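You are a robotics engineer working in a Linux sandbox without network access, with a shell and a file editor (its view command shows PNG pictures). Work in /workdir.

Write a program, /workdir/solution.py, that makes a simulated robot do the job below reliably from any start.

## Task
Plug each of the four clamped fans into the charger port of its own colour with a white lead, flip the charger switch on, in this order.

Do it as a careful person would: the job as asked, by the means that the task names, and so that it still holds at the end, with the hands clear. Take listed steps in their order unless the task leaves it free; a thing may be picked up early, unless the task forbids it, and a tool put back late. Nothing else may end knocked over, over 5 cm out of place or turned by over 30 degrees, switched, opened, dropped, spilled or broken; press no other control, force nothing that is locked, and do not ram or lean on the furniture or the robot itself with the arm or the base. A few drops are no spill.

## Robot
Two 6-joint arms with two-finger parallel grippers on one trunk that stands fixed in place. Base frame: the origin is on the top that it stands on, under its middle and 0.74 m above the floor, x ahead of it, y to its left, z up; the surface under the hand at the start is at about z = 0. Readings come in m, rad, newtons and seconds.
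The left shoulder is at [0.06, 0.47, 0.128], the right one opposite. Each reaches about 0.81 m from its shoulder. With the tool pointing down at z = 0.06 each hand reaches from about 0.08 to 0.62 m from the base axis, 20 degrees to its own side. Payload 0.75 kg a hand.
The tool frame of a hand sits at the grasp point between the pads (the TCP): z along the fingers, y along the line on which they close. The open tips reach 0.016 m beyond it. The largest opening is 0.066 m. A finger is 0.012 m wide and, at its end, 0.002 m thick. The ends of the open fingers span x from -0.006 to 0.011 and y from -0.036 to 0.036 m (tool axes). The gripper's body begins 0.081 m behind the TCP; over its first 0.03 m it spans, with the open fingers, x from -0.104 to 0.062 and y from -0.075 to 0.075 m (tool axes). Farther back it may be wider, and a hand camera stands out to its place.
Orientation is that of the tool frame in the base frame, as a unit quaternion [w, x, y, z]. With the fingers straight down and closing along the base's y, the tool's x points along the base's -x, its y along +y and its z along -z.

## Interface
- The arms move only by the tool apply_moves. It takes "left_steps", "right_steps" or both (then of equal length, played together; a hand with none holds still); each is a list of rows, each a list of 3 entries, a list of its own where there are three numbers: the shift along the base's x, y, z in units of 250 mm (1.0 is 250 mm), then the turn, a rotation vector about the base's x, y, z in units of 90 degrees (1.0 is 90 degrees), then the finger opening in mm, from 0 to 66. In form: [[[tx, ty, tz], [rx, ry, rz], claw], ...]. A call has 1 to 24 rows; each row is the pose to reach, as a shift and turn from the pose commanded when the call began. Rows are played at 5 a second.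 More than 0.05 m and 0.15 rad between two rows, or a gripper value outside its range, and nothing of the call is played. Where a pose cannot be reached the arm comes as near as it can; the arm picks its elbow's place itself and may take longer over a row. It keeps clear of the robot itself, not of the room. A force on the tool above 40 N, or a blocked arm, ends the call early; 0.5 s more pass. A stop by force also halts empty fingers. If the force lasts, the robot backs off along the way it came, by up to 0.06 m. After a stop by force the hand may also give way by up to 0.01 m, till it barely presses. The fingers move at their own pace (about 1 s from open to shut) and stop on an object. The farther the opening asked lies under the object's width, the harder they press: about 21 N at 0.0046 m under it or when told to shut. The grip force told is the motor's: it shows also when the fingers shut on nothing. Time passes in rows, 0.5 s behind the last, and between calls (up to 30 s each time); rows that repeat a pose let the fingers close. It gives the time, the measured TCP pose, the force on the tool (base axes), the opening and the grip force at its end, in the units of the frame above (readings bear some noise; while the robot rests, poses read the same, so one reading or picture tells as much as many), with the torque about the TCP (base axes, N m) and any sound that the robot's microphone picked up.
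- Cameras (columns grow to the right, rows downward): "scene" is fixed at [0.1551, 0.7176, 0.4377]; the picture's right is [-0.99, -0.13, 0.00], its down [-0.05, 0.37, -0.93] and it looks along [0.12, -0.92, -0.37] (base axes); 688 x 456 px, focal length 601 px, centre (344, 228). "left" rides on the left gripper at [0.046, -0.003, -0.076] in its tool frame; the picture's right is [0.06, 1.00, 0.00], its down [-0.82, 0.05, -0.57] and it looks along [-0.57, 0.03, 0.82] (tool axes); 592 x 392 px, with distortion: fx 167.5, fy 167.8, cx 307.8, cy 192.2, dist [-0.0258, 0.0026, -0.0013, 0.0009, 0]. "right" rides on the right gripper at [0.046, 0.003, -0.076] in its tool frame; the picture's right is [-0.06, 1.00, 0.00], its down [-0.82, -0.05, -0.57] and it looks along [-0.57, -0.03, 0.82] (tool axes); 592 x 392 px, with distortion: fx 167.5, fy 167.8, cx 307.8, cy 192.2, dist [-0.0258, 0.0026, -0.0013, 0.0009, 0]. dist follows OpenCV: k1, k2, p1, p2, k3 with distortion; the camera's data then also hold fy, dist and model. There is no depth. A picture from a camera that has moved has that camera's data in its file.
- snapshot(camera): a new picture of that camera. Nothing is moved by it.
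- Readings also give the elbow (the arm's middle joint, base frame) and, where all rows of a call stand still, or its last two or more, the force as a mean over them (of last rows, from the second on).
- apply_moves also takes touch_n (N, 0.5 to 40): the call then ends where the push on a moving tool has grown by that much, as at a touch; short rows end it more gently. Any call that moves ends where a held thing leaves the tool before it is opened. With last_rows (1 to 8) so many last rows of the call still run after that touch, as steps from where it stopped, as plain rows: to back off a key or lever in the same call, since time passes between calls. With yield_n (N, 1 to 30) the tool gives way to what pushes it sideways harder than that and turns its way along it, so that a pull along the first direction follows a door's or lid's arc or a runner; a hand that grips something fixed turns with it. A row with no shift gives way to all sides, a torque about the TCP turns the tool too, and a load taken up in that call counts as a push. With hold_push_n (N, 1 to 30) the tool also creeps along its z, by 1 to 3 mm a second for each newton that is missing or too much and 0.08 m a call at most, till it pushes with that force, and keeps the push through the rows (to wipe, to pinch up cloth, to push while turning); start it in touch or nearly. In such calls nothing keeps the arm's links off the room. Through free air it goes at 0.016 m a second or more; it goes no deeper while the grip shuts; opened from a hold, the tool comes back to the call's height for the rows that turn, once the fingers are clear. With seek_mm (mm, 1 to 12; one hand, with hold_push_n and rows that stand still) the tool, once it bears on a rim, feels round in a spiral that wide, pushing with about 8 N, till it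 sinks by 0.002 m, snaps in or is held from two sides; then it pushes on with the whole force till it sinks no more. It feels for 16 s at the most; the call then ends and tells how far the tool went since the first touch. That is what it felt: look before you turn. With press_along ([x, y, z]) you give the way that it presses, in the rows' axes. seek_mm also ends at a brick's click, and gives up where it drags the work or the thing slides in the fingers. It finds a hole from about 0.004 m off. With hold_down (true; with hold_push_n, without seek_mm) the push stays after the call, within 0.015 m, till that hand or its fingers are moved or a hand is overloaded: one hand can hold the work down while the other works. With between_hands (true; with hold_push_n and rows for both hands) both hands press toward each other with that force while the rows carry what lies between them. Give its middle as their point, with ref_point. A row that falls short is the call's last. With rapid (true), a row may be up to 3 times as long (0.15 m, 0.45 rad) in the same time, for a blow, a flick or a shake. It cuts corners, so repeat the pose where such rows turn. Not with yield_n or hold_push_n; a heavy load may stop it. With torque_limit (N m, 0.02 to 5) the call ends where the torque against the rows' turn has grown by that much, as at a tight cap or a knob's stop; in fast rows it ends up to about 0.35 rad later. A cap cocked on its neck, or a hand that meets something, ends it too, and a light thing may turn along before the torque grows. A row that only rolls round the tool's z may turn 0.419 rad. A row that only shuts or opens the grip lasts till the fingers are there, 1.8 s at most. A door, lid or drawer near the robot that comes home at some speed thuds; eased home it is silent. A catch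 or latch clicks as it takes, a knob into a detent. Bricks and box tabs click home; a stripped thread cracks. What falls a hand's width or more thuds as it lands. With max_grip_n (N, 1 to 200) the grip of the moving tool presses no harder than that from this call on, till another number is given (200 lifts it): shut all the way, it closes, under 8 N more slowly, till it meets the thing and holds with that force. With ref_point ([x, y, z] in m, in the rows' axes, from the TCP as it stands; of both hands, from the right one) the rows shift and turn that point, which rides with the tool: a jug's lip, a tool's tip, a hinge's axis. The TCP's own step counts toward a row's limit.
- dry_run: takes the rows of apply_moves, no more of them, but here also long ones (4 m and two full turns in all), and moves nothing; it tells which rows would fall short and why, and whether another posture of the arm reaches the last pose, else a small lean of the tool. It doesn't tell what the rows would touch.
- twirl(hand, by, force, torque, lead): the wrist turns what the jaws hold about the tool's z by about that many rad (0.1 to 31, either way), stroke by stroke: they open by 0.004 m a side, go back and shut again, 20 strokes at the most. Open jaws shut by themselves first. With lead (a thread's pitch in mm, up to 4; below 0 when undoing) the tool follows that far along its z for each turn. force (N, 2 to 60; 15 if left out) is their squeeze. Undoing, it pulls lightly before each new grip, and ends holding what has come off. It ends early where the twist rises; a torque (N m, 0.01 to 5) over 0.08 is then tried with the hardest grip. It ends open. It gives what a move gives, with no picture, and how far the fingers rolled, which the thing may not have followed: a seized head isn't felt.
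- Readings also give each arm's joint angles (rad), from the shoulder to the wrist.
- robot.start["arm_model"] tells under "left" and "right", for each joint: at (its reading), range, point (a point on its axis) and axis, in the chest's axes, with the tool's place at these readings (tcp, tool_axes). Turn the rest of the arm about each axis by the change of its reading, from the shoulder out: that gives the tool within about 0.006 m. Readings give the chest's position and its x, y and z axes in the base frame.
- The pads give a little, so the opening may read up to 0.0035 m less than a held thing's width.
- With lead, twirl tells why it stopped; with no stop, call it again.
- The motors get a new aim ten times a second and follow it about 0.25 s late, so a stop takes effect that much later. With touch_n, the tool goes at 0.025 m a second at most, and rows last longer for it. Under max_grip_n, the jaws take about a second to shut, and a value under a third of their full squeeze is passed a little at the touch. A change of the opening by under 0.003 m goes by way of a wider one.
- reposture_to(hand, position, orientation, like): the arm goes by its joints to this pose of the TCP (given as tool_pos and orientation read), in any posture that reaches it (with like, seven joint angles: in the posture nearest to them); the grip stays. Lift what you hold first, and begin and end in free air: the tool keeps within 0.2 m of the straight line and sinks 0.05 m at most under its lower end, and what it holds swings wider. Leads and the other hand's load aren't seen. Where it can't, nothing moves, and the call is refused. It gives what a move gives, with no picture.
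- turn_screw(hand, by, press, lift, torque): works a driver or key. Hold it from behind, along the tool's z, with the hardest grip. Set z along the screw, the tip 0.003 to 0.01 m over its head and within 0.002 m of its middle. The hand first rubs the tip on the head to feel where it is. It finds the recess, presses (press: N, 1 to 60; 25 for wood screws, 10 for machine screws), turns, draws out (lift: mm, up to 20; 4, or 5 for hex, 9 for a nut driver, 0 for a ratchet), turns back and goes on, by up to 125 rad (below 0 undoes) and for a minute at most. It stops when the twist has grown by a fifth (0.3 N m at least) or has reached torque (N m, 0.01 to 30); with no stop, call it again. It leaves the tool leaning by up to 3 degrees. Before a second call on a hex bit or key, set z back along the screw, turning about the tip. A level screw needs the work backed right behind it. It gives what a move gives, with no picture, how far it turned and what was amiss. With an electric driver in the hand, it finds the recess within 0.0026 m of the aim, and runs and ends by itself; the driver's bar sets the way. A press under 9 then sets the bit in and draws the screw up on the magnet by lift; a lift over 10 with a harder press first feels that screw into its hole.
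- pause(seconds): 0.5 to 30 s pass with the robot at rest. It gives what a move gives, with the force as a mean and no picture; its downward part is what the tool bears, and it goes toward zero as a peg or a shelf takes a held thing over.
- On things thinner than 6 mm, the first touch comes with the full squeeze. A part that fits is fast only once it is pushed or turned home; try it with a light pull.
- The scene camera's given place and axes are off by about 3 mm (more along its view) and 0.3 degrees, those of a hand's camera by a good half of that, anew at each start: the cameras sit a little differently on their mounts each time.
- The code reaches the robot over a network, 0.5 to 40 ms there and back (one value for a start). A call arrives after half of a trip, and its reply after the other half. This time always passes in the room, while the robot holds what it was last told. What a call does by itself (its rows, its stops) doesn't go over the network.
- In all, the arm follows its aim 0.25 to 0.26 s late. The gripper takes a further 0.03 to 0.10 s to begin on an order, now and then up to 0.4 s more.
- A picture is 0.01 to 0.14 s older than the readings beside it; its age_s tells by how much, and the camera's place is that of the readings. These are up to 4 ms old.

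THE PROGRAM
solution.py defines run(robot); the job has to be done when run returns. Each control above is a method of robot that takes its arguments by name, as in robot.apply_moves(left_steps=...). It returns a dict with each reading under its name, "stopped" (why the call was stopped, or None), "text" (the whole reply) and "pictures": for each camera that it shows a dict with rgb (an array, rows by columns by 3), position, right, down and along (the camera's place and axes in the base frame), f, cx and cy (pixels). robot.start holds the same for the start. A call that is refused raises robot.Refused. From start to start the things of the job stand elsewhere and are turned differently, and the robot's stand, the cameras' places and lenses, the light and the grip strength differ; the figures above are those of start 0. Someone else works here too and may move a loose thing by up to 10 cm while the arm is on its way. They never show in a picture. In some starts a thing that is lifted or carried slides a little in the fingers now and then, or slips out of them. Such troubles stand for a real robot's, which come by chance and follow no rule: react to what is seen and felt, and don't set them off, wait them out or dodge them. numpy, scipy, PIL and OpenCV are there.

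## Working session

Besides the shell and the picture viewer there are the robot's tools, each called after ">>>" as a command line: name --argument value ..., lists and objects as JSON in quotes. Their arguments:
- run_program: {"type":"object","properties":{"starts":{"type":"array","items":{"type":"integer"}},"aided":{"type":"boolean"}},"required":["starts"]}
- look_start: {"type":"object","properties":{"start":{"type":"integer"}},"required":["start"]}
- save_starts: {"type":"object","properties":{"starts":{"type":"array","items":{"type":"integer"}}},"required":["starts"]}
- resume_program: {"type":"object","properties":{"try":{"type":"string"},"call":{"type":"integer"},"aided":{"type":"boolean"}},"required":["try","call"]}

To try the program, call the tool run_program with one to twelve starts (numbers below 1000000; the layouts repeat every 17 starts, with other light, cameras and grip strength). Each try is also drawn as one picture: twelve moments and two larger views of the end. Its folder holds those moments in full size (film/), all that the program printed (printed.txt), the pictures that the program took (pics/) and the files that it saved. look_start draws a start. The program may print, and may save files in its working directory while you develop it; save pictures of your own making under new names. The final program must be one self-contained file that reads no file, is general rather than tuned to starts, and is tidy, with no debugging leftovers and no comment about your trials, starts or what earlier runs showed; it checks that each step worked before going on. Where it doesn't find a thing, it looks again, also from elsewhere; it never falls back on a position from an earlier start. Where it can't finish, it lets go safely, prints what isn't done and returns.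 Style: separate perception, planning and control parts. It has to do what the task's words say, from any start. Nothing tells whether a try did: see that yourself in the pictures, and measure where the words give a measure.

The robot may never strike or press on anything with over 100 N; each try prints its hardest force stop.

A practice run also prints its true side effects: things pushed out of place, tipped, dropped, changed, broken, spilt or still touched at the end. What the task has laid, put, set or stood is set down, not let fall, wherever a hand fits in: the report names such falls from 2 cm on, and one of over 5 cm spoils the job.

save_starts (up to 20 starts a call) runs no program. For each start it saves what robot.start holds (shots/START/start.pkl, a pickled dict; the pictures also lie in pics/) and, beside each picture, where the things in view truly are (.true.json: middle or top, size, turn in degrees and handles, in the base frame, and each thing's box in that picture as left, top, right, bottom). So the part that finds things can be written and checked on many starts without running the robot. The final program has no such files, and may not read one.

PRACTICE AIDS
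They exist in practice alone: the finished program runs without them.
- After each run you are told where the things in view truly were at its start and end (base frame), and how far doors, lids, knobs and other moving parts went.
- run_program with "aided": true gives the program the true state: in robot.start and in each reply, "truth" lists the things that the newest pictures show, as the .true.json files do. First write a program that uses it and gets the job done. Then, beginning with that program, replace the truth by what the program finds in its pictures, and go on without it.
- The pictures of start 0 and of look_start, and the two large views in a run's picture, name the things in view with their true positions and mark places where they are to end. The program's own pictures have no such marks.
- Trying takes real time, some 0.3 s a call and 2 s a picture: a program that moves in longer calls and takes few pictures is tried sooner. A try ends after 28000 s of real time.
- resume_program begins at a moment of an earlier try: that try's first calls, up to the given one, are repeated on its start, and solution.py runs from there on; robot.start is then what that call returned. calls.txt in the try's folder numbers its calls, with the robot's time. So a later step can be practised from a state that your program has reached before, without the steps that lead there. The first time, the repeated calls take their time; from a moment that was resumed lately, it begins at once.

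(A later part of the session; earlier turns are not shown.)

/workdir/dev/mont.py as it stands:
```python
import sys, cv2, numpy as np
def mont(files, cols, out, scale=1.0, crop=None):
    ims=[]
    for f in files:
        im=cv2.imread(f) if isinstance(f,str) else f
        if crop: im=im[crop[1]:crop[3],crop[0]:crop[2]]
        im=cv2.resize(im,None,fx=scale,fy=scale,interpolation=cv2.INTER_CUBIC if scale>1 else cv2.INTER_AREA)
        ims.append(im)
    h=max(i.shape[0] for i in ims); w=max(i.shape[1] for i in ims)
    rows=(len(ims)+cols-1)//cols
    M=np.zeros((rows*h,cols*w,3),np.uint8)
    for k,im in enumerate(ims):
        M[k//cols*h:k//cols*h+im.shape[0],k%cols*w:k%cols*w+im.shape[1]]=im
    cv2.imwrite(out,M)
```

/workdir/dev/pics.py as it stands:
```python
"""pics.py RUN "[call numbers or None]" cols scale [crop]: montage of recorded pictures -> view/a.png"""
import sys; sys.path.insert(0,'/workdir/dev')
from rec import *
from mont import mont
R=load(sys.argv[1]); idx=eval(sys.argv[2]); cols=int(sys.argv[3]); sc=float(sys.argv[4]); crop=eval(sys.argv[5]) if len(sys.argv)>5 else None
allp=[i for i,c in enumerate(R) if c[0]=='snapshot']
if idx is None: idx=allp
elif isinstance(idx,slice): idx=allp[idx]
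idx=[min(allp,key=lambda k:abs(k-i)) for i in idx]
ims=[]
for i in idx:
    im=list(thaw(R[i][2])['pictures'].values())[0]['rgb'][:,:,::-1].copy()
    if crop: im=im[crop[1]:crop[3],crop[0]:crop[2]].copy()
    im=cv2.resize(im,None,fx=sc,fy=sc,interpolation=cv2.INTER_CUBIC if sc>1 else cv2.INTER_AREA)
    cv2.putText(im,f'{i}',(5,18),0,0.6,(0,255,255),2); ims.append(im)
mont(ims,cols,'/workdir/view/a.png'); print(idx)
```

```bash
cd /workdir; for r in 35 53 38 40 43 27 29 49; do echo == $r; grep -E "STEP|PRINT| clear " runs/017_start$r/log.txt | sed -E 's/Grip\(side=.(l|r)[a-z]*., lean=np.float64\(([0-9.]{4})[0-9]*\), along=([-0-9]+), clear=([0-9.]+), room=([0-9.]+)\)/\1 \2 \3 \4 \5/; s/array//g; s/ plug//g' | cut -c1-170; done
```

```text
== 35
27  clear yellow ['wide'] 3.0 cable
40  clear yellow ['wide'] 2.5 cable
40 STEP yellow wide cable [ 0.204 -0.077  0.002] r 0.20 -3 0.4 4.5 [ 0.05  -0.119  0.002] {'n': ([ 0.224, -0.064]), 'w': ([ 0.205, -0.106])}
70 STEP pink narrow narrow [ 0.348 -0.25   0.004] r 0.20 -3 1.3 4.5 None {}
111 STEP pink wide wide [ 0.395 -0.178  0.005] r 0.20 -3 1.3 4.5 None {}
154 STEP blue narrow narrow [ 0.339 -0.385  0.004] r 0.20 -3 1.3 4.5 None {}
196 STEP blue wide wide [ 0.32  -0.297  0.005] r 0.20 -3 1.3 4.5 None {}
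235 STEP purple narrow narrow [0.351 0.042 0.004] l 0.20 -3 1.3 4.5 None {}
273 STEP purple wide wide [ 0.202 -0.076  0.005] r 0.20 -3 1.3 4.5 None {}
275 PRINT Trying again: the wide is no longer where it was seen
285 STEP purple wide wide [ 0.202 -0.076  0.005] r 0.20 -3 1.3 4.5 None {}
324 STEP yellow narrow narrow [ 0.222 -0.042  0.004] l 0.20 -3 1.3 4.5 None {}
358 STEP yellow wide wide [ 0.212 -0.127  0.005] r 0.20 -3 1.3 4.5 None {}
413 PRINT All four fans are connected and the charger is on.
413 PRINT calls 413 real s 702 cpu 132
== 53
27  clear pink ['wide'] 4.7 cable
40  clear pink ['wide'] 4.1 cable
40 STEP pink wide cable [ 0.361 -0.095  0.002] r 0.20 -3 0.4 4.5 [ 0.241 -0.095  0.002] {'w': ([ 0.293, -0.097])}
70 STEP yellow narrow narrow [ 0.349 -0.068  0.004] l 0.34 -3 1.3 4.5 None {}
115 STEP yellow wide wide [ 0.311 -0.147  0.005] r 0.20 -3 1.3 4.5 None {}
160 STEP pink narrow narrow [ 0.356 -0.198  0.004] r 0.20 -3 1.3 4.5 None {}
216 STEP pink wide wide [ 0.372 -0.069  0.005] r 0.20 1 1.3 4.5 None {}
257 STEP blue wide wide [ 0.389 -0.309  0.005] r 0.20 -3 1.3 4.5 None {}
296 STEP blue narrow narrow [ 0.436 -0.372  0.004] r 0.61 -3 1.3 4.5 None {}
329 STEP purple wide wide [0.4   0.17  0.005] l 0.20 -3 1.3 4.5 [0.351 0.138 0.005] {'w': ([0.351, 0.138])}
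350 STEP purple narrow narrow [0.441 0.248 0.004] l 0.20 -3 1.3 4.5 None {}
394 STEP purple wide wide [0.354 0.135 0.005] l 0.20 -3 1.3 4.5 [0.371 0.018 0.005] {'w': ([0.371, 0.018])}
423 STEP purple wide wide [0.375 0.021 0.005] r 0.34 -3 1.3 4.5 None {}
474 PRINT All four fans are connected and the charger is on.
474 PRINT calls 474 real s 850 cpu 188
== 38
27  clear yellow ['wide'] 9.0 cable
40  clear yellow ['wide'] 8.5 cable
40 STEP yellow wide cable [0.215 0.089 0.002] l 0.20 -3 0.4 4.5 [0.06  0.13  0.002] {'n': ([0.231, 0.1  ]), 'w': ([0.208, 0.066])}
69 STEP pink narrow narrow [ 0.367 -0.151  0.004] r 0.20 -3 1.3 4.5 None {}
111 STEP pink wide wide [ 0.39  -0.066  0.005] r 0.61 -3 1.3 4.5 None {}
155 STEP blue narrow narrow [ 0.364 -0.303  0.004] r 0.20 -3 1.3 4.5 None {}
197 STEP blue wide wide [ 0.32  -0.223  0.005] r 0.20 -3 1.3 4.5 None {}
236 STEP purple narrow narrow [0.308 0.145 0.004] l 0.20 -3 1.3 4.5 None {}
274 STEP purple wide wide [0.324 0.059 0.005] l 0.48 -3 1.3 4.5 None {}
317 STEP yellow wide wide [0.186 0.026 0.005] r 0.20 -3 1.3 4.5 None {}
369 STEP yellow narrow cable [0.274 0.078 0.002] l 0.20 -3 0.4 4.5 [0.214 0.078 0.002] {'n': ([0.278, 0.08 ])}
396 STEP yellow narrow narrow [0.252 0.088 0.004] l 0.20 -3 1.3 4.5 None {}
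448 PRINT All four fans are connected and the charger is on.
448 PRINT calls 448 real s 780 cpu 150
== 40
27  clear yellow ['narrow', 'wide'] 4.5 cable
40  clear yellow ['narrow', 'wide'] 6.7 cable
40 STEP yellow narrow cable [ 0.233 -0.1    0.002] r 0.20 -3 0.4 4.5 [ 0.112 -0.03   0.002] {'n': ([ 0.264, -0.061]), 'w': ([ 0.272, -0.108])}
72 STEP pink narrow narrow [ 0.403 -0.193  0.004] r 0.20 -3 1.3 4.5 None {}
114 STEP pink wide wide [ 0.379 -0.102  0.005] r 0.34 -3 1.3 4.5 None {}
158 STEP yellow narrow narrow [ 0.262 -0.043  0.004] l 0.20 -3 1.3 4.5 None {}
201 STEP yellow wide wide [ 0.282 -0.134  0.005] r 0.20 -3 1.3 4.5 None {}
258 STEP blue wide wide [ 0.386 -0.31   0.005] r 0.20 -3 1.3 4.5 None {}
298 STEP blue narrow narrow [ 0.439 -0.369  0.004] r 0.61 -3 1.3 4.5 None {}
331 STEP purple wide wide [0.314 0.134 0.005] l 0.20 -3 1.3 4.5 [0.229 0.099 0.005] {'w': ([0.229, 0.099])}
358 STEP purple wide wide [0.234 0.101 0.005] r 0.61 -3 1.3 4.5 None {}
395 STEP purple narrow narrow [0.353 0.201 0.004] l 0.20 -3 1.3 4.5 None {}
448 PRINT All four fans are connected and the charger is on.
448 PRINT calls 448 real s 728 cpu 121
== 43
27  clear pink ['narrow', 'wide'] 6.4 cable
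40  clear pink ['narrow', 'wide'] 5.5 cable
40 STEP pink narrow cable [ 0.212 -0.207  0.002] r 0.20 -3 0.4 3.0 [ 0.077 -0.171  0.002] {'n': ([ 0.255, -0.215]), 'w': ([ 0.227, -0.17 ])}
70 STEP blue narrow narrow [ 0.353 -0.277  0.004] r 0.20 -3 1.3 4.5 None {}
112 STEP blue wide wide [ 0.355 -0.188  0.005] r 0.20 -3 1.3 4.5 None {}
156  clear purple ['wide'] 4.7 cable
169  clear purple ['wide'] 4.5 cable
169 STEP purple wide cable [0.201 0.034 0.002] r 0.20 -3 0.4 4.5 [0.141 0.034 0.002] {'w': ([0.264, 0.024])}
201 STEP yellow narrow narrow [0.404 0.055 0.004] l 0.20 -3 1.3 4.5 None {}
243 STEP yellow wide wide [ 0.385 -0.034  0.005] r 0.20 -3 1.3 4.5 None {}
286 STEP purple narrow narrow [0.311 0.103 0.004] l 0.20 -3 1.3 4.5 None {}
340 STEP purple wide cable [0.267 0.006 0.002] l 0.20 -3 0.4 3.0 [0.211 0.062 0.002] {'w': ([0.256, 0.018])}
369 STEP purple wide wide [0.243 0.023 0.005] r 0.06 -3 1.3 4.5 None {}
423 STEP pink wide wide [ 0.225 -0.149  0.005] r 0.34 -3 1.3 4.5 None {}
487 STEP pink narrow narrow [ 0.329 -0.209  0.004] r 0.20 1 1.3 3.0 None {}
499 PRINT Trying again: the fingers don't come down to the table
522 STEP pink narrow narrow [ 0.333 -0.213  0.004] r 0.20 -3 1.3 3.0 None {}
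578 PRINT All four fans are connected and the charger is on.
578 PRINT calls 578 real s 1004 cpu 242
== 27
27  clear yellow ['wide'] 6.4 cable
40  clear yellow ['wide'] 5.7 cable
40 STEP yellow wide cable [ 0.269 -0.019  0.002] r 0.20 -3 0.4 4.5 [ 0.114 -0.061  0.002] {'n': ([ 0.279, -0.008]), 'w': ([ 0.273, -0.048])}
71 STEP pink narrow narrow [ 0.401 -0.23   0.004] r 0.20 -3 1.3 4.5 None {}
140 STEP pink wide wide [ 0.407 -0.141  0.005] r 0.20 -3 1.3 4.5 None {}
210 STEP blue narrow narrow [ 0.249 -0.27   0.004] r 0.20 -3 1.3 4.5 None {}
273 STEP blue wide cable [ 0.272 -0.161  0.002] r 0.20 -3 0.4 4.5 [ 0.22  -0.191  0.002] {'w': ([ 0.274, -0.157])}
329 STEP blue wide wide [ 0.255 -0.16   0.005] r 0.20 -3 1.3 4.5 None {}
395 STEP purple narrow narrow [0.352 0.092 0.004] l 0.20 -3 1.3 4.5 None {}
433 STEP purple wide wide [ 0.345 -0.002  0.005] r 0.20 -3 1.3 4.5 None {}
472 STEP yellow narrow narrow [0.283 0.018 0.004] l 0.20 -3 1.3 4.5 None {}
522 STEP yellow wide wide [ 0.276 -0.074  0.005] r 0.20 -3 1.3 4.5 None {}
578 PRINT All four fans are connected and the charger is on.
578 PRINT calls 578 real s 1042 cpu 264
== 29
27  clear blue ['wide'] 1.3 cable
40  clear blue ['wide'] 1.3 cable
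40 STEP blue wide cable [ 0.137 -0.137  0.002] r 0.20 -3 0.4 4.5 [ 0.109 -0.108  0.002] {'n': ([ 0.242, -0.219]), 'w': ([ 0.266, -0.141])}
70 STEP pink narrow narrow [ 0.39  -0.153  0.004] r 0.20 -3 1.3 4.5 None {}
126 STEP pink wide wide [ 0.372 -0.071  0.005] r 0.20 -3 1.3 4.5 None {}
170 STEP blue narrow narrow [ 0.236 -0.219  0.004] r 0.20 -3 1.3 4.5 None {}
208 STEP blue wide wide [ 0.279 -0.146  0.005] r 0.20 -3 1.3 4.5 None {}
246 STEP yellow wide wide [0.356 0.009 0.005] r 0.20 -3 1.3 4.5 None {}
288  clear purple ['wide'] 1.4 cable
301  clear purple ['wide'] 1.4 cable
301 STEP purple wide cable [0.202 0.064 0.002] r 0.20 -3 0.4 4.5 [0.15  0.034 0.002] {'w': ([0.245, 0.043])}
327 STEP yellow narrow narrow [0.325 0.074 0.004] l 0.20 -3 1.3 4.5 None {}
393 STEP purple narrow narrow [0.285 0.182 0.004] l 0.20 -3 1.3 4.5 None {}
432 STEP purple wide wide [0.265 0.01  0.005] r 0.20 -3 1.3 4.5 None {}
486 PRINT All four fans are connected and the charger is on.
486 PRINT calls 486 real s 821 cpu 156
== 49
27  clear pink ['narrow'] 5.7 cable
40  clear pink ['narrow'] 5.9 cable
40 STEP pink narrow cable [ 0.249 -0.166  0.002] r 0.20 -3 0.4 4.5 [ 0.133 -0.197  0.002] {'n': ([ 0.26 , -0.188]), 'w': ([ 0.328, -0.123])}
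70 STEP blue narrow narrow [ 0.413 -0.338  0.004] r 0.20 -3 1.3 4.5 None {}
111 STEP blue wide wide [ 0.39  -0.25   0.005] r 0.20 -3 1.3 4.5 None {}
157 STEP purple narrow narrow [0.327 0.083 0.004] l 0.20 -3 1.3 4.5 None {}
200 STEP purple wide wide [0.351 0.002 0.005] r 0.20 -3 1.3 4.5 None {}
240 STEP yellow narrow narrow [ 0.315 -0.061  0.004] l 0.34 -3 1.3 4.5 None {}
294 STEP yellow wide wide [ 0.289 -0.151  0.005] r 0.20 -3 1.3 4.5 None {}
336 STEP pink narrow narrow [ 0.258 -0.204  0.004] r 0.20 -3 1.3 4.5 None {}
368 STEP pink wide wide [ 0.31  -0.124  0.005] r 0.34 -3 1.3 3.0 None {}
423 PRINT All four fans are connected and the charger is on.
423 PRINT calls 423 real s 691 cpu 119
```

```bash
cd /workdir; export OMP_NUM_THREADS=1; cat dev/lg.sh; W=200 dev/lg.sh 017_start35 262 300; W=200 dev/lg.sh 017_start43 470 545
```

```text
#!/bin/bash
# lg.sh RUN [from] [to]: compact log
sed -e 's/np.float64//g' -e "s/Grip(side=//; s/lean=(\([0-9.]\{4\}\)[0-9]*)/\1/; s/along=//; s/clear=//; s/room=//" -e "s/ plug//g" -e "s/[][()',]//g" /workdir/runs/$1/log.txt | awk -v a=${2:-0} -v b=${3:-99999} '$1+0>=a && $1+0<=b' | awk '{ if ($2=="push") {printf "%s", (p? " |":$1" push") " "$4"/"$5 ($6=="True"?" SNAP":""); p=1} else { if(p) print ""; p=0; print } } END{print ""}' | tr -s ' ' | cut -c1-${W:-230}
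263 seat 0.43 0.129 0.049 narrow 0.95 0. -0.4 0. -2.9 23.6 -6.1
273 joins 283 4 1226 1234
273 survey blue narrow wide {} None {n: 0.222 -0.042 12 0.86 w: 0.193 -0.128 16 0.94} purple narrow {w: 0.202 -0.076 -87 0.93} pink narrow wide {}
273 option purple wide 0.0 wide False
273 order purple yellow -8.0
273 STEP purple wide wide 0.202 -0.076 0.005 right 0.20 -3 1.3 4.5 None {}
275 fit 0.4 0.6 -0.6 -0. 29.4 4.5 -16.6
275 PRINT Trying again: the wide is no longer where it was seen
285 joins 290 5 1230 1239
285 survey blue narrow wide {} None {n: 0.222 -0.042 13 0.86 w: 0.193 -0.128 16 0.94} purple narrow {w: 0.202 -0.076 -88 0.92} pink narrow wide {}
285 option purple wide 0.0 wide False
285 order purple yellow -6.5
285 STEP purple wide wide 0.202 -0.076 0.005 right 0.20 -3 1.3 4.5 None {}
288 fit 0.48 1. -0.7 -0.1 38.3 7.7 -23.9
288 grip 3.35 right 0.20 -7 1.3 4.5
291 fit 0.46 -0.4 -0.1 0.4 -25.7 -5.3 -3.8
294 down -0. -0.4 -0.6 0.4 2.9 3.1
295 shut 0.016 -0.3 -1.7 3.9
296 held 0.58 0.1 0.5 -12.8 79
296 slid 0.82 3.5 -0.3 1.6 15.9 42.7 -7.8
297 carried 0.016 1.6 3.3 2.7 None
299 held 0.64 0.8 0.2 -66. 250
299 slid 0.82 -3.6 -0. -0.4 12.7 -2.4 -4.1

474 joins 5
474 survey blue narrow wide {} pink wide {n: 0.332 -0.208 -1 0.79} purple narrow wide {} yellow narrow wide {}
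474 option pink narrow 4.3 cable True
474 order pink -6.3
487 joins 3
487 survey blue narrow wide {} pink wide {n: 0.329 -0.209 0 0.74} purple narrow wide {} yellow narrow wide {}
487 option pink narrow 2.7 narrow False
487 order pink -6.9
487 STEP pink narrow narrow 0.329 -0.209 0.004 right 0.20 1 1.3 3.0 None {}
490 fit 0.75 2.7 0. 0.3 -46.2 0.5 18.2
490 grip 3.0 right 0.20 1 1.3 4.5
493 fit 0.53 0.1 0.1 0.1 0.9 6. -0.3
499 down -3. -1.6 -5.2 -5.5 -7.3 28.6
499 PRINT Trying again: the fingers dont come down to the table
509 joins 5
509 survey blue narrow wide {} pink wide {n: 0.333 -0.213 -46 0.8} purple narrow wide {} yellow narrow wide {}
509 option pink narrow 4.8 cable True
509 order pink -4.6
522 joins 3
522 survey blue narrow wide {} pink wide {n: 0.333 -0.213 -46 0.88} purple narrow wide {} yellow narrow wide {}
522 option pink narrow 1.4 narrow False
522 order pink -5.9
522 STEP pink narrow narrow 0.333 -0.213 0.004 right 0.20 -3 1.3 3.0 None {}
525 fit 0.88 -0.2 -0.1 0. -24.8 6.2 7. 
525 grip 1.15 right 0.20 -3 1.3 3.0
528 fit 0.87 -0.3 0. 0.3 -5. -3.5 -1.2
534 down -0.1 -0.7 -1.3 -10.6 -8.9 12.3
535 shut 0.0116 -12.7 -11.1 13.5
536 held 0.75 2.8 0. -49.7 119
537 carried 0.0115 0.5 1.8 2.4 None
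539 held 0.74 0.9 0.1 87.3 188
542 held 0.92 0. 0. 16.9 224
545 aim 0 0 -3. 0.4 0.6
```

```bash
cd /workdir; export OMP_NUM_THREADS=1; python dev/pics.py 017_start35 "[275,288,291,296]" 2 1.0; cp view/a.png view/b.png;  python dev/pics.py 017_start43 "[490,493,525,528]" 2 1.0
```

```text
[275, 288, 291, 296]
[490, 493, 525, 528]
```

View /workdir/view/b.png

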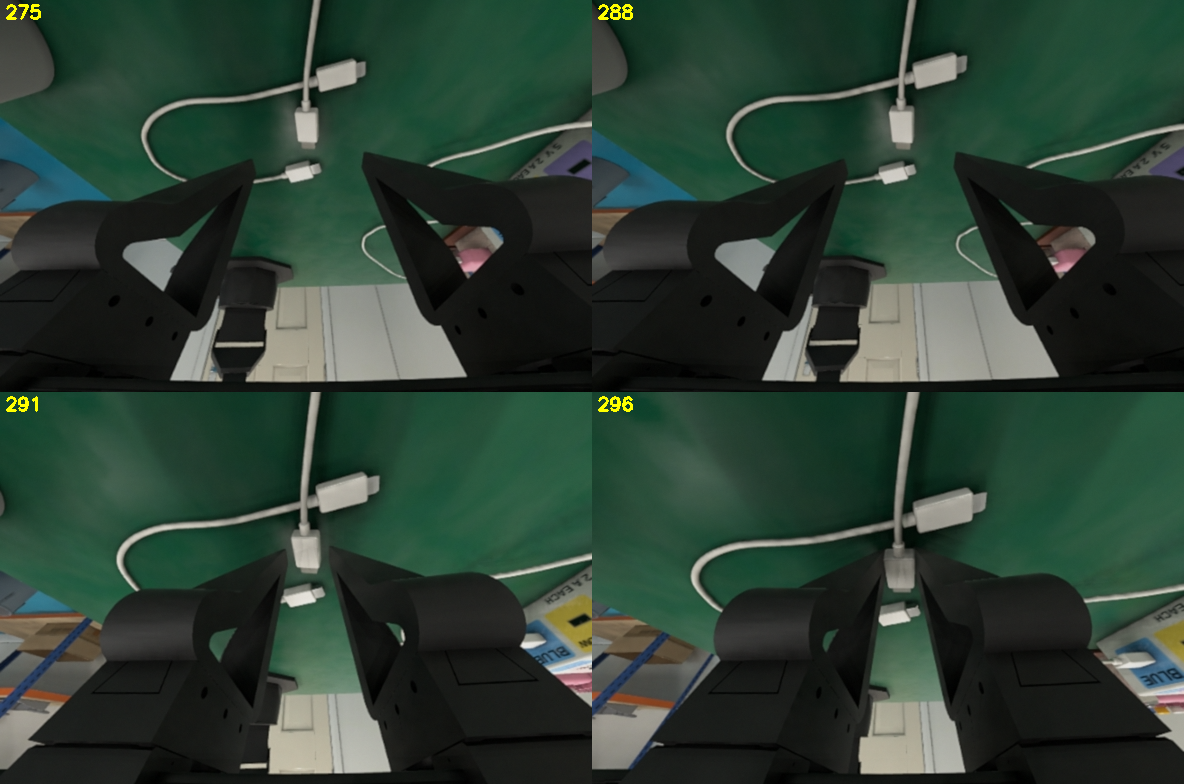

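View /workdir/view/a.png

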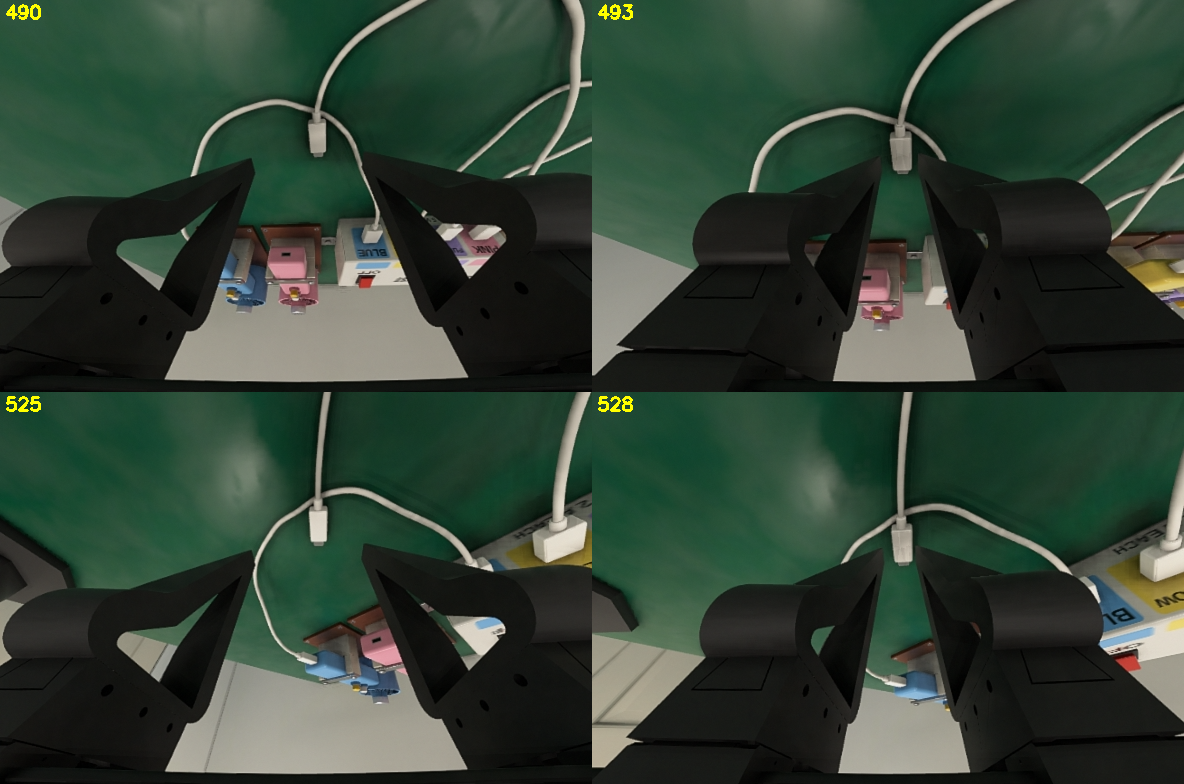

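```bash
cd /workdir; cat src/20_picture.py; sed -n 1,122p src/10_shapes.py; sed -n 141,218p src/10_shapes.py
```

```text
# ======================================================================================
# Perception: pictures
# ======================================================================================

def white_balance(rgb):
    """Channel gains that make the bright, pale parts of a picture grey."""
    pixels = rgb.reshape(-1, 3).astype(np.float32)
    most, least = pixels.max(1), pixels.min(1)
    pale = pixels[(most - least < 0.27 * most) & (most > 110) & (most < 250)]
    if len(pale) < 200:
        return np.ones(3, np.float32)
    return 1 / np.median(pale / pale.mean(1, keepdims=True), axis=0)


def name_colours(image):
    """For each pixel, the set of colours (as bits) that it may have."""
    hue, sat, val = cv2.split(cv2.cvtColor(cv2.GaussianBlur(image, (0, 0), 0.6) / 255,
                                           cv2.COLOR_RGB2HSV))
    tests = {
        GREEN: (hue > 110) & (hue < 178) & (sat > 0.14) & (val > 0.1),
        WHITE: (sat < 0.16) & (val > 0.3),
        PINK: (hue > 310) & (hue < 356) & (sat > 0.16) & (sat < 0.6) & (val > 0.28),
        PURPLE: (hue > 235) & (hue < 290) & (sat > 0.16) & (val > 0.25),
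        YELLOW: (hue > 42) & (hue < 72) & (sat > 0.3) & (val > 0.28),
        BLUE: (hue > 188) & (hue < 222) & (sat > 0.28) & (val > 0.25),
        BROWN: ((hue < 38) | (hue > 352)) & (sat > 0.22) & (val < 0.6) & (val > 0.08),
        RED: ((hue < 14) | (hue > 348)) & (sat > 0.58) & (val > 0.35),
        HOLE: val < 0.6 * cv2.dilate(val, np.ones((9, 9))),
        BLACK: (val < 0.3) & (sat < 0.45)}
    names = np.zeros(hue.shape, np.int16)
    for colour, passed in tests.items():
        names[passed] |= colour
    return names


def paleness(image):
    """For each pixel, from 0 to 1, how far it stands out white from the table round it."""
    least = image.min(2)
    ground = cv2.morphologyEx(cv2.GaussianBlur(least, (0, 0), 1.0), cv2.MORPH_OPEN, np.ones((51, 51)))
    contrast = (least - cv2.blur(ground, (15, 15))) / (least + 30)
    return np.clip(2.2 * contrast - 0.35, 0, 1) * np.clip(4.0 * least / (image.max(2) + 1) - 1.6, 0, 1)


# Model points (in the thing's own frame) matched to edges in a picture: where each edge was
# found, its normal in the picture, and how many points were looked for.
Matches = namedtuple("Matches", "points pixels normals tried")


class Picture:
    """One picture, with the camera's pose as read and as it is believed to be."""

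    def __init__(self, data, gains):
        self.image = data["rgb"].astype(np.float32) * gains.astype(np.float32)
        self.colours, self.pale = name_colours(self.image), paleness(self.image)
        self.read_pose = pose(nearest_rotation(np.c_[data["right"], data["down"], data["along"]]),
                              data["position"])
        self.pose = self.read_pose
        self.focal = np.array([data["f"], data.get("fy", data["f"])], float)
        self.centre = np.array([data["cx"], data["cy"]], float)
        self.distortion = np.array(data.get("dist", np.zeros(5)), float)
        self.size = np.array(self.colours.shape[::-1])

    def depth(self, points):
        return (points - self.pose[:3, 3]) @ self.pose[:3, 2]

    def project(self, points):
        local = (points - self.pose[:3, 3]) @ self.pose[:3, :3]
        flat = np.clip(local[..., :2] / np.maximum(local[..., 2:], 1e-4), -3, 3)
        x, y = flat[..., 0], flat[..., 1]
        k1, k2, p1, p2, k3 = self.distortion
        r2 = x * x + y * y
        scale = 1 + r2 * (k1 + r2 * (k2 + r2 * k3))
        return np.stack([x * scale + 2 * p1 * x * y + p2 * (r2 + 2 * x * x),
                         y * scale + p1 * (r2 + 2 * y * y) + 2 * p2 * x * y], -1) * self.focal + self.centre

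    def inside(self, points, border=4):
        pixels = self.project(points)
        return (self.depth(points) > 0.02) & (pixels > border).all(-1) & (pixels < self.size - 1 - border).all(-1)

    def pixel_size(self, point):
        """How many metres a pixel spans at a point."""
        return self.depth(point) / self.focal[0]

    def on_plane(self, pixels, height):
        """Where the rays through these pixels meet a level plane."""
        matrix = np.array([[self.focal[0], 0, self.centre[0]], [0, self.focal[1], self.centre[1]], [0, 0, 1]])
        flat = cv2.undistortPoints(np.array(pixels, float).reshape(-1, 1, 2), matrix, self.distortion)[:, 0]
        rays = np.c_[flat, np.ones(len(flat))] @ self.pose[:3, :3].T
        return self.pose[:3, 3] + rays * ((height - self.pose[2, 3]) / np.minimum(rays[:, 2:], -1e-6))

    def sample(self, layer, points, smooth=cv2.INTER_NEAREST):
        """A layer's values where a 2-D array of points shows; 0 outside the picture."""
        pixels = np.where(self.depth(points)[..., None] > 0.02, self.project(points), -9).astype(np.float32)
        return cv2.remap(layer, pixels[..., 0], pixels[..., 1], smooth)

    def slopes(self, points, normals):
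        """How fast each point's image crosses its edge as the point moves (pixels per metre)."""
        here = self.project(points)
        return np.stack([((self.project(points + step) - here) * normals).sum(1) / 1e-5
                         for step in 1e-5 * np.eye(3)], 1)

    def match(self, shape, placed, reach, spacing=2.5):
        """Look for a shape's edges within `reach` pixels of where it is expected."""
        eye = carry(inverse(placed), self.pose[:3, 3])
        edges = [edge for part in shape for edge in part.edges(eye)]
        if not edges:
            return Matches(np.zeros((0, 3)), np.zeros((0, 2)), np.zeros((0, 2)), 0)
        start, end, outward, radius, inside, outside = map(np.array, zip(*edges))
        lengths = np.linalg.norm(self.project(carry(placed, start)) - self.project(carry(placed, end)), axis=1)
        counts = np.clip(lengths / spacing, 1, 30).astype(int)
        which = np.repeat(np.arange(len(edges)), counts)
        part = np.concatenate([(np.arange(count) + 0.5) / count for count in counts])
        along = (end - start)[which]
        points = start[which] + along * part[:, None]
        across = unit(np.cross(along, points - eye))
        across *= np.sign((across * outward[which]).sum(1))[:, None]
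        points = points + across * radius[which, None]

        pixels = self.project(carry(placed, points))
        tangent = unit(self.project(carry(placed, points + 0.01 * along)) - pixels)
        normals = np.c_[tangent[:, 1], -tangent[:, 0]]
        outwards = self.project(carry(placed, points + 1e-4 * across)) - pixels
        normals *= np.sign((outwards * normals).sum(1))[:, None]
        offsets, found = self._find_steps(pixels, normals, inside[which], outside[which], reach)
        shown = self.inside(carry(placed, points))
        found &= shown
        return Matches(points[found], (pixels + normals * offsets[:, None])[found], normals[found], shown.sum())

    def _find_steps(self, pixels, normals, inside, outside, reach):
        """Along each normal, the sharpest nearby step from the inner to the outer colour."""
        offsets = np.arange(-reach - 3, reach + 3.01, 0.5)
        lines = (pixels[:, None] + normals[:, None] * offsets[None, :, None]).astype(np.float32)
        values = cv2.remap(self.image, lines[..., 0], lines[..., 1], cv2.INTER_CUBIC)
        names = cv2.remap(self.colours, lines[..., 0], lines[..., 1], cv2.INTER_NEAREST)
        steep = np.zeros(names.shape)
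        steep[:, 2:-2] = np.linalg.norm(values[:, 4:] - values[:, :-4], axis=2)

        def moved(rows, by):
            return rows[..., 6 + by:len(offsets) - 6 + by]

        before, here, after = moved(steep, -1), moved(steep, 0), moved(steep, 1)
        fits = (moved(names, -2) | moved(names, -3) | moved(names, -4)) & inside[:, None] > 0
        fits &= (moved(names, 3) | moved(names, 4) | moved(names, 5)) & outside[:, None] > 0
        fits &= (here >= before) & (here > after) & (here > 12)
        score = fits * here * np.exp(-(moved(offsets, 0) / reach) ** 2)
        best = np.arange(len(score)), score.argmax(1)
        bend = np.minimum(before[best] - 2 * here[best] + after[best], -1e-6)
        fine = np.clip(0.25 * (before[best] - after[best]) / bend, -0.25, 0.25)
        return moved(offsets, 0)[best[1]] + fine, score[best] > 0

    def misses(self, matches, placed):
        """For each match, how far (pixels) the found edge lies beyond the model's."""
        return ((matches.pixels - self.project(carry(placed, matches.points))) * matches.normals).sum(1)


def edge_weights(misses, reach):
    """Weights (1 / pixels squared) that let stray matches count for little."""
    scale = max(0.4, reach / 5)
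    return 1 / (1 + (misses / scale) ** 2) / (1.5 * scale) ** 2


def narrowing(reach):
    """Search ranges, in pixels, from a given one down to the finest."""
    ranges = []
    while reach > 2.6:
        ranges.append(round(reach * 2) / 2)
        reach *= 0.6
    return ranges + [2.0, 2.0]


# A fitted pose, the share of the looked-for edge points that agree with it, and their number.
Fit = namedtuple("Fit", "pose share count")


def fit_pose(pictures, shape, expected, spread, reach, start=None):
    """Fit a shape to some pictures; `spread` is the doubt in its pose, in its own axes."""
    stiffness = np.diag(1 / np.asarray(spread, float) ** 2)
    change = np.zeros(6) if start is None else untwist(inverse(expected) @ start)
    for now in narrowing(reach):
        matched = [picture.match(shape, expected @ twist(change), now, spacing=1.5) for picture in pictures]
        for _ in range(3):
            placed, information, pull = expected @ twist(change), stiffness.copy(), -stiffness @ change
            for picture, matches in zip(pictures, matched):
                misses = picture.misses(matches, placed)
                slopes = picture.slopes(carry(placed, matches.points), matches.normals) @ expected[:3, :3]
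                rows = np.c_[slopes, np.cross(matches.points @ rotation(change[3:]).T, slopes)]
                weighted = rows.T * edge_weights(misses, now)
                information += weighted @ rows
                pull += weighted @ misses
            change = change + np.linalg.solve(information, pull)
    placed = expected @ twist(change)
    good = sum(np.exp(-(picture.misses(matches, placed) / 0.9) ** 2).sum()
               for picture, matches in zip(pictures, matched))
    return Fit(placed, good / max(sum(matches.tried for matches in matched), 1), good)


def best_fit(fits):
    return max(fits, key=lambda fit: fit.share)


# ======================================================================================
# Perception: what the things look like
# ======================================================================================

GREEN, WHITE, PINK, PURPLE, YELLOW, BLUE, BROWN, RED, HOLE, BLACK = (1 << k for k in range(10))
COLOURS = {"pink": PINK, "purple": PURPLE, "yellow": YELLOW, "blue": BLUE}
COLOURED = PINK | PURPLE | YELLOW | BLUE

# A straight edge: its ends, a way that leads out of the thing, the radius of its rounding,
# and the colours that may be seen on its inner and outer side.
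Edge = namedtuple("Edge", "start end outward radius inside outside")


class Block:
    """A box with rounded edges; what shows of it is its outline."""

    def __init__(self, low, high, radius=0.0, inside=0, outside=0):
        self.low, self.high = (np.array(low) + radius) * MM, (np.array(high) - radius) * MM
        self.look = radius * MM, inside, outside

    def edges(self, eye):
        for along, first, second in product(range(3), (-1, 1), (-1, 1)):
            i, j = (along + 1) % 3, (along + 2) % 3
            outward = np.zeros(3)
            outward[[i, j]] = first, second
            start = np.where(outward > 0, self.high, self.low)
            facing = outward * (eye - start) > 0
            if facing[i] != facing[j]:
                end = start.copy()
                start[along], end[along] = self.low[along] + 0.7 * MM, self.high[along] - 0.7 * MM
                yield Edge(start, end, outward, *self.look)

    def covers(self, eye, points, margin=0.3 * MM):
        """Whether the lines of sight through these points meet the block."""
        margin += self.look[0]
        crossings = (np.array([self.low - margin, self.high + margin])[:, None] - eye) / (points - eye + 1e-12)
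        return crossings.min(0).max(1) < crossings.max(0).min(1)

    def holds(self, points, margin):
        return ((points > self.low - margin) & (points < self.high + margin)).all(-1)


class Stub(Block):
    """A block of which the far end doesn't show."""

    def edges(self, eye):
        return (edge for edge in super().edges(eye) if edge.outward[0] <= 0)


class Outline:
    """The common outline of some blocks."""

    PIECES = 16

    def __init__(self, *blocks):
        self.blocks = blocks

    def edges(self, eye):
        for block in self.blocks:
            for edge in block.edges(eye):
                ends = np.linspace(edge.start, edge.end, self.PIECES + 1)
                middles = (ends[1:] + ends[:-1]) / 2 + unit(edge.outward) * edge.radius
                free = ~np.any([other.covers(eye, middles) for other in self.blocks if other is not block], axis=0)
                for (run,) in ndimage.find_objects(ndimage.label(free)[0]):
                    yield edge._replace(start=ends[run.start], end=ends[run.stop])


class Patch:
    """A rectangle on a face, given by its middle and two half sides (first x second: outward)."""

    def __init__(self, middle, first, second, inside, outside, corner):
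        self.middle, self.first, self.second = (np.array(v) * MM for v in (middle, first, second))
        self.look = 0.0, inside, outside
        self.corner = corner * MM

    def edges(self, eye):
        if unit(eye - self.middle) @ unit(np.cross(self.first, self.second)) < 0.15:
            return
        for sign, (out, along) in product((-1, 1), permutations((self.first, self.second))):
            along = along - unit(along) * self.corner
            middle = self.middle + sign * out
            yield Edge(middle - along, middle + along, sign * out, *self.look)


class Line:
    """An edge that shows from wherever it is looked at."""

    def __init__(self, start, end, outward, inside, outside, radius=0.0):
        self.edge = Edge(np.array(start) * MM, np.array(end) * MM, np.array(outward, float),
                         radius * MM, inside, outside)

    def edges(self, eye):
        yield self.edge


# Sizes in mm. The charger and a fan have their origin on the table under the middle of the face
# with the sockets, x into that face, z up. A plug has it in the middle of its body, x to its tip.
CHARGER_HALF_WIDTH, CHARGER_DEPTH, CHARGER_HEIGHT = 95.15, 90.4, 59.6
PORT_PLACES, PORT_HEIGHT, PORT_HALF = (63.0, 21.0, -21.0, -63.0), 32.4, (6.55, 2.8)
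FAN_SOCKET_HEIGHT, FAN_SOCKET_HALF = 48.9, (4.8, 1.7)
FAN_HALF_WIDTH, FAN_HANDLE_TOP, PLATE_HALF_WIDTH = 21.25, 61.4, 41.8
PLUG_HALF_LENGTH, PLUG_ROUNDING = 13.0, 1.15
SLEEVE_LENGTH, SLEEVE_RADIUS, CABLE_LENGTH = 7.0, 3.0, 330.0
ROCKER_HEIGHT, ROCKER_HALF, BEZEL_HEIGHT, BEZEL_HALF = 64.8, (12.2, 7.7), 60.6, (15.2, 10.35)

PlugKind = namedtuple("PlugKind", "name half_width half_height blade blade_half")
WIDE = PlugKind("wide plug", 8.5, 4.85, 9.0, (6.0, 2.25))
NARROW = PlugKind("narrow plug", 6.5, 4.35, 7.0, (4.2, 1.3))
KINDS = (NARROW, WIDE)
# A short piece of cable is found and taken much like a plug.
CABLE = PlugKind("cable", 1.9, 1.9, 0.0, None)

CHARGER_SOLID = Block((0, -CHARGER_HALF_WIDTH, -9), (100, CHARGER_HALF_WIDTH, 67))
FAN_SOLIDS = (Block((0, -FAN_HALF_WIDTH, -9), (45, FAN_HALF_WIDTH, FAN_HANDLE_TOP)),
              Block((12, -PLATE_HALF_WIDTH, -9), (45, PLATE_HALF_WIDTH, 6)),
              Block((40, -PLATE_HALF_WIDTH, -9), (200, PLATE_HALF_WIDTH, 85)))
TRUNK_SOLIDS = (Block((-50, -50, -9), (45, 50, 70)), Block((-200, -30, 0), (18, 30, 600)))


@dataclass(eq=False)
def charger_shape(port_colours):
    shape = [Block((0, -CHARGER_HALF_WIDTH, 0), (CHARGER_DEPTH, CHARGER_HALF_WIDTH, CHARGER_HEIGHT),
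                   3.0, WHITE, GREEN | BROWN)]
    for y, name in zip(PORT_PLACES, port_colours):
        colour = COLOURS[name]
        shape += [
            Patch((0, y, 36.0), (0, 0, 19.6), (0, 18.0, 0), colour, WHITE, 3.0),
            Patch((0, y, PORT_HEIGHT), (0, 0, PORT_HALF[1]), (0, PORT_HALF[0], 0), HOLE, colour, 1.0),
            Patch((9.8, y, CHARGER_HEIGHT), (8.15, 0, 0), (0, 17.9, 0), colour, WHITE, 2.0)]
    return shape


def fan_shape(name):
    colour = COLOURS[name]
    return [
        Patch((0, 0, FAN_SOCKET_HEIGHT), (0, 0, FAN_SOCKET_HALF[1]), (0, FAN_SOCKET_HALF[0], 0),
              HOLE, colour, 0.7),
        Stub((0, -FAN_HALF_WIDTH, 36.9), (45, FAN_HALF_WIDTH, FAN_HANDLE_TOP), 5.4, colour, GREEN | BROWN | WHITE),
        Stub((12.3, -PLATE_HALF_WIDTH, 0), (199, PLATE_HALF_WIDTH, 5.8), 0.0, BROWN, GREEN),
        Line((40.2, -28, 5.8), (40.2, 28, 5.8), (0, 0, -1), WHITE, BROWN)]


def switch_shape():
    """The switch's bezel and the far end of its rocker, about a point on the table under them."""
    x, y = ROCKER_HALF[0], ROCKER_HALF[1] - 1.5
    return (Block((*-np.array(BEZEL_HALF), CHARGER_HEIGHT), (*BEZEL_HALF, BEZEL_HEIGHT), 0.0, BLACK | HOLE, WHITE),
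            Line((x, -y, ROCKER_HEIGHT), (x, y, ROCKER_HEIGHT), (1, 0, 1), RED, BLACK | HOLE | WHITE))


def plug_blocks(kind, behind):
    """A plug's body, its sleeve and its blade."""
    half = np.array([PLUG_HALF_LENGTH, kind.half_width, kind.half_height])
    blade, sleeve = np.array([0, *kind.blade_half]), np.array([0, SLEEVE_RADIUS, SLEEVE_RADIUS])
    return (Block(-half, half, PLUG_ROUNDING, WHITE, behind),
            Block(-sleeve - (half[0] + SLEEVE_LENGTH, 0, 0), sleeve, 0.9 * SLEEVE_RADIUS, WHITE, behind),
            Block(-blade, blade + (half[0] + kind.blade, 0, 0), 0.4, WHITE | COLOURED | BLACK, behind))


def own_blocks(kind):
    """The room that a plug with the first part of its cable, or a piece of cable, takes up."""
    radius = CABLE.half_width
    if kind is CABLE:
        return [Block((-40, -radius, -radius), (40, radius, radius))]
    return [*plug_blocks(kind, 0), Block((-55, -radius, -kind.half_height), (0, radius, radius))]


def lying_shape(kind):
    if kind is CABLE:
        return [Line((-8, 0, 0), (8, 0, 0), (0, side, 0), WHITE, GREEN, kind.half_width) for side in (-1, 1)]
    return [Outline(*plug_blocks(kind, GREEN))]


def bladeless_shape(kind):
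    """A plug seen from behind, in the fingers or in a socket, where its blade hardly shows."""
    behind = GREEN | BLACK | BROWN | COLOURED
    x, y, z = PLUG_HALF_LENGTH - PLUG_ROUNDING, kind.half_width - 2, kind.half_height - PLUG_ROUNDING
    return [Outline(*plug_blocks(kind, behind)[:2]),
            Line((x, -y, z), (x, y, z), (1, 0, 1), WHITE, behind | WHITE, PLUG_ROUNDING)]


def plug_tip(kind):
    return np.array([(PLUG_HALF_LENGTH + kind.blade) * MM, 0.0, 0.0])


FINGER_TIP_REAR, FINGER_TIP_FRONT = (7.3, 0.0, 16.9), (-1.5, 0.0, 16.8)


def finger_shape(opening):
    """The fingers' outline near their tips, in the tool frame."""
    shape = []
    for side in (-1, 1):
        for start, end, outward in ((FINGER_TIP_REAR, FINGER_TIP_FRONT, (0, -1, 0.3)),
                                    (FINGER_TIP_FRONT, (-20.07, 5.12, -34.31), (-1, -1, 0)),
                                    ((8.35, 2.29, 16.13), (16.48, 20.19, -24.83), (1, 0, 0.3))):
            mirror, apart = np.array([1, side, 1]), np.array([0, side * opening / MM / 2, 0])
            shape.append(Line(start * mirror + apart, end * mirror + apart, outward * mirror,
                              BLACK, GREEN | WHITE | COLOURED))
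    return shape
```

```bash
cd /workdir; grep -H "Trying again\|Stopped\|is not in" runs/01[3-7]*/printed.txt | sed 's#runs/##; s#/printed.txt##' | cut -c1-140; echo; grep -H " slid " runs/01[5-7]*/log.txt | sed 's#runs/##; s#/log.txt##' | tr -s ' ' | cut -c1-120 | awk '{print}' | head -70
```

```text
013_start2:The wide plug is not in the pink socket.
013_start2:The narrow plug is not in the pink socket.
013_start3:Trying again: the fingers shut to 20.6 mm, which is not the wide plug
013_start4:The wide plug is not in the pink socket.
013_start4:Stopped: no plug lies where it can be taken
013_start5:Trying again: the left arm can't reach [ 0.43 -0.07  0.08]
013_start5:Stopped: the left arm can't reach [ 0.43 -0.07  0.08]
014_start4:Stopped too many attempts have failed
015_start15:Trying again: the wide plug doesn't show between the fingers as it should
015_start19:Trying again: the left arm can't reach [ 0.35 -0.05  0.07]
015_start19:The narrow plug is not in the pink socket.
015_start6:The narrow plug is not in the pink socket.
015_start6:The wide plug is not in the pink socket.
015_start6:Trying again: the right arm was stopped: stopped in row 15 (right hand): the force on the tool passed its limit at 40 N (the read
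015_start6:Trying again: the right arm was stopped: stopped in row 15 (right hand): the force on the tool passed its limit at 40 N (the read
015_start6:Trying again: the right arm was stopped: stopped in row 15 (right hand): the force on the tool passed its limit at 40 N (the read
015_start6:Trying again: the narrow plug doesn't show between the fingers as it should
015_start6:Stopped: no plug lies where it can be taken
016_start18:Trying again: the narrow plug is no longer where it was seen
016_start26:Trying again: the fingers don't come down to the table
016_start32:Trying again: the narrow plug has not stayed in the blue socket
016_start32:Trying again: the fingers shut to 2.4 mm, which is not the wide plug alone
016_start32:Trying again: the cable is no longer where it was seen
016_start32:The narrow plug is not in the yellow socket.
016_start32:The narrow plug is not in the pink socket.
016_start32:Trying again: the fingers shut to 14.4 mm, which is not the narrow plug alone
016_start32:Trying again: the fingers shut to 14.2 mm, which is not the narrow plug alone
016_start32:Trying again: the fingers shut to 14.5 mm, which is not the narrow plug alone
016_start32:Trying again: the right arm can't reach [ 0.38 -0.09  0.07]
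016_start32:Trying again: the fingers shut to 0.0 mm, which is not the cable alone
016_start32:Trying again: the fingers shut to 0.0 mm, which is not the cable alone
016_start32:Trying again: the cable is no longer where it was seen
016_start32:The narrow plug is not in the purple socket.
016_start32:Trying again: the cable is no longer where it was seen
016_start32:Trying again: the cable is no longer where it was seen
016_start32:The narrow plug is not in the purple socket.
016_start32:Trying again: the cable is no longer where it was seen
016_start32:The wide plug is not in the yellow socket.
016_start32:The narrow plug is not in the yellow socket.
016_start32:Trying again: the narrow plug can't be taken where it lies now
016_start32:Stopped: too many attempts have failed
017_start35:Trying again: the wide plug is no longer where it was seen
017_start43:Trying again: the fingers don't come down to the table

015_start11:214 slid 0.72 [ 3.2 -0. -0.1 -2.3 -116.6 -3.9]
015_start15:36 slid 0.78 [ 1.6 0.1 -1.6 2.8 -56.6 -17.7]
015_start15:367 slid 0.32 [ 6.7 -0.4 -0.2 4.2 -210.2 -31.3]
015_start19:36 slid 0.71 [ -0.7 -0.1 -0.2 1.4 -84.6 6.4]
015_start19:42 slid 0.73 [-0.1 0. -0. 0.2 17.3 -0.1]
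015_start19:134 slid 0.7 [ 1.8 0. 1.1 -6. 172.3 -11.2]
015_start19:140 slid 0.59 [ 0.2 -0. -0.4 -1.2 -22.1 1. ]
015_start19:179 slid 0.85 [ 7.3 -0.3 -0.3 3.9 260.1 -5.2]
015_start19:228 slid 0.65 [ 0.3 0.1 -0.5 -2.3 -3. 6.5]
015_start19:231 slid 0.64 [ 0.3 -0. -0.4 -0.5 -14.3 0.6]
015_start19:281 slid 0.7 [ -3.4 -0. 1.7 2.3 -88.9 -18.7]
015_start19:284 slid 0.7 [ -4. 0. 2. 5.9 -93.7 -21.5]
015_start19:294 slid 0.69 [ 0.5 0.1 0.3 -2.4 -151.1 11.7]
015_start19:297 slid 0.7 [ -3.4 0. 0.6 -0.5 -263. 2.1]
015_start19:307 slid 0.6 [ -0.8 0. 0.5 -1.8 -168.9 4.7]
015_start19:310 slid 0.63 [ -2.1 0. 0.7 1. -164.1 1.3]
015_start19:319 slid 0.64 [ -1.1 -0. 0.8 2.6 -164. -2.1]
015_start19:322 slid 0.57 [ -0.8 0. 1.1 -0.1 -80.3 0.4]
015_start19:332 slid 0.47 [ -0.6 -0. 0.8 1.4 -23.6 -0.8]
015_start19:391 slid 0.55 [ 4.4 0. 1.7 1.8 273.8 -2.1]
015_start19:446 slid 0.63 [-0. 0. 0.2 -2.8 -4.3 0.5]
015_start19:673 slid 0.65 [ 0.4 0. -0.4 -3. -21.3 -7.9]
015_start22:78 slid 0.72 [ 2.5 -0.1 0.4 3.9 -268. -3.3]
015_start6:143 slid 0.7 [ 4. -0. 0.2 -3. -66.8 -17.7]
015_start6:261 slid 0.51 [ -0.3 0.1 0.9 -0.5 -91.8 8.5]
015_start6:264 slid 0.51 [ 0.5 0. -0. -3.3 16.6 14.7]
015_start6:267 slid 0.48 [ 0. 0.1 -0.5 0.8 -26.1 1.6]
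015_start6:322 slid 0.75 [ 5.1 -0.3 0.4 3.2 -23.5 -11.3]
015_start6:710 slid 0.79 [ 6.1 0.1 0.5 -2.1 164. 4.7]
015_start6:809 slid 0.87 [ 5.4 0.1 0.6 -3.3 343.1 -7.5]
015_start6:830 slid 0.4 [ -0.2 -0. 2.2 -0.2 -45. 4.4]
015_start9:257 slid 0.76 [ 2.3 0.1 0.1 0.3 -206.4 3.5]
015_start9:340 slid 0.74 [ 5.6 -0.1 -0.6 0.2 -363.7 2.5]
016_start18:443 slid 0.67 [ 0.3 0.3 -0.1 -3.4 -30.9 10.5]
016_start21:171 slid 0.6 [ 0.4 0.1 0. -1. -2.5 -1.4]
016_start23:37 slid 0.68 [ 0.1 -0.1 -0.2 0.6 -19. 0.2]
016_start24:37 slid 0.65 [ 0.1 -0. -0.2 0. -8.5 1.6]
016_start24:67 slid 0.69 [ 0. 0. -0.2 0. -7.5 -2.1]
016_start24:253 slid 0.62 [ 2.2 -0.1 -0.1 -0.3 -68. -2.6]
016_start24:300 slid 0.62 [ 0.7 0. 0.1 -0.9 -26.1 0.2]
016_start30:110 slid 0.59 [ 0.1 -0.1 -0.4 1.2 -28.4 -4.3]
016_start32:68 slid 0.6 [-0.1 0.1 -0.1 -1.3 -5.9 7.6]
016_start32:1009 slid 0.71 [ 2.9 0.1 1.3 -2.8 43. 19.3]
016_start36:112 slid 0.68 [ -0. 0.2 -0.2 -0.8 -154.4 5.4]
016_start39:81 slid 0.68 [ 0.2 0. -0.4 -0.7 -3. 1.5]
016_start39:220 slid 0.55 [ 0.8 -0. -0. -0.9 -31.7 -0.3]
017_start35:207 slid 0.67 [ 0.8 -0. -0.1 -1.9 -54.2 6.1]
017_start35:296 slid 0.82 [ 3.5 -0.3 1.6 15.9 42.7 -7.8]
017_start35:299 slid 0.82 [-3.6 -0. -0.4 12.7 -2.4 -4.1]
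017_start35:375 slid 0.69 [-0. 0. 0. -0.6 8.8 -0.7]
017_start38:166 slid 0.68 [ -0.1 0.1 -0. -0.8 -30.4 -3.4]
017_start43:81 slid 0.7 [ 1.4 0. -0.1 -1.3 -15.4 -0.4]
017_start43:124 slid 0.63 [ 0.5 -0.1 -0.1 0.1 -66.1 -3.5]
017_start43:130 slid 0.64 [-0.1 0. 0.1 -0.7 6.8 0.6]
017_start43:384 slid 0.65 [ 0.1 0. -0. -1.2 -5.7 -1. ]
017_start43:387 slid 0.69 [-0. -0. -0. -0.2 -2.8 -1. ]
017_start43:402 slid 0.67 [ 0. -0. -0. -0.2 2.1 -3.2]
017_start49:379 slid 0.68 [ 0.3 0.1 -0.2 -1.2 -53.4 1.9]
017_start53:228 slid 0.68 [ 0.3 -0.1 0.3 -0.5 8.8 3.8]
017_start53:268 slid 0.69 [ 0.5 0. 0. 0. -41. -1. ]
```

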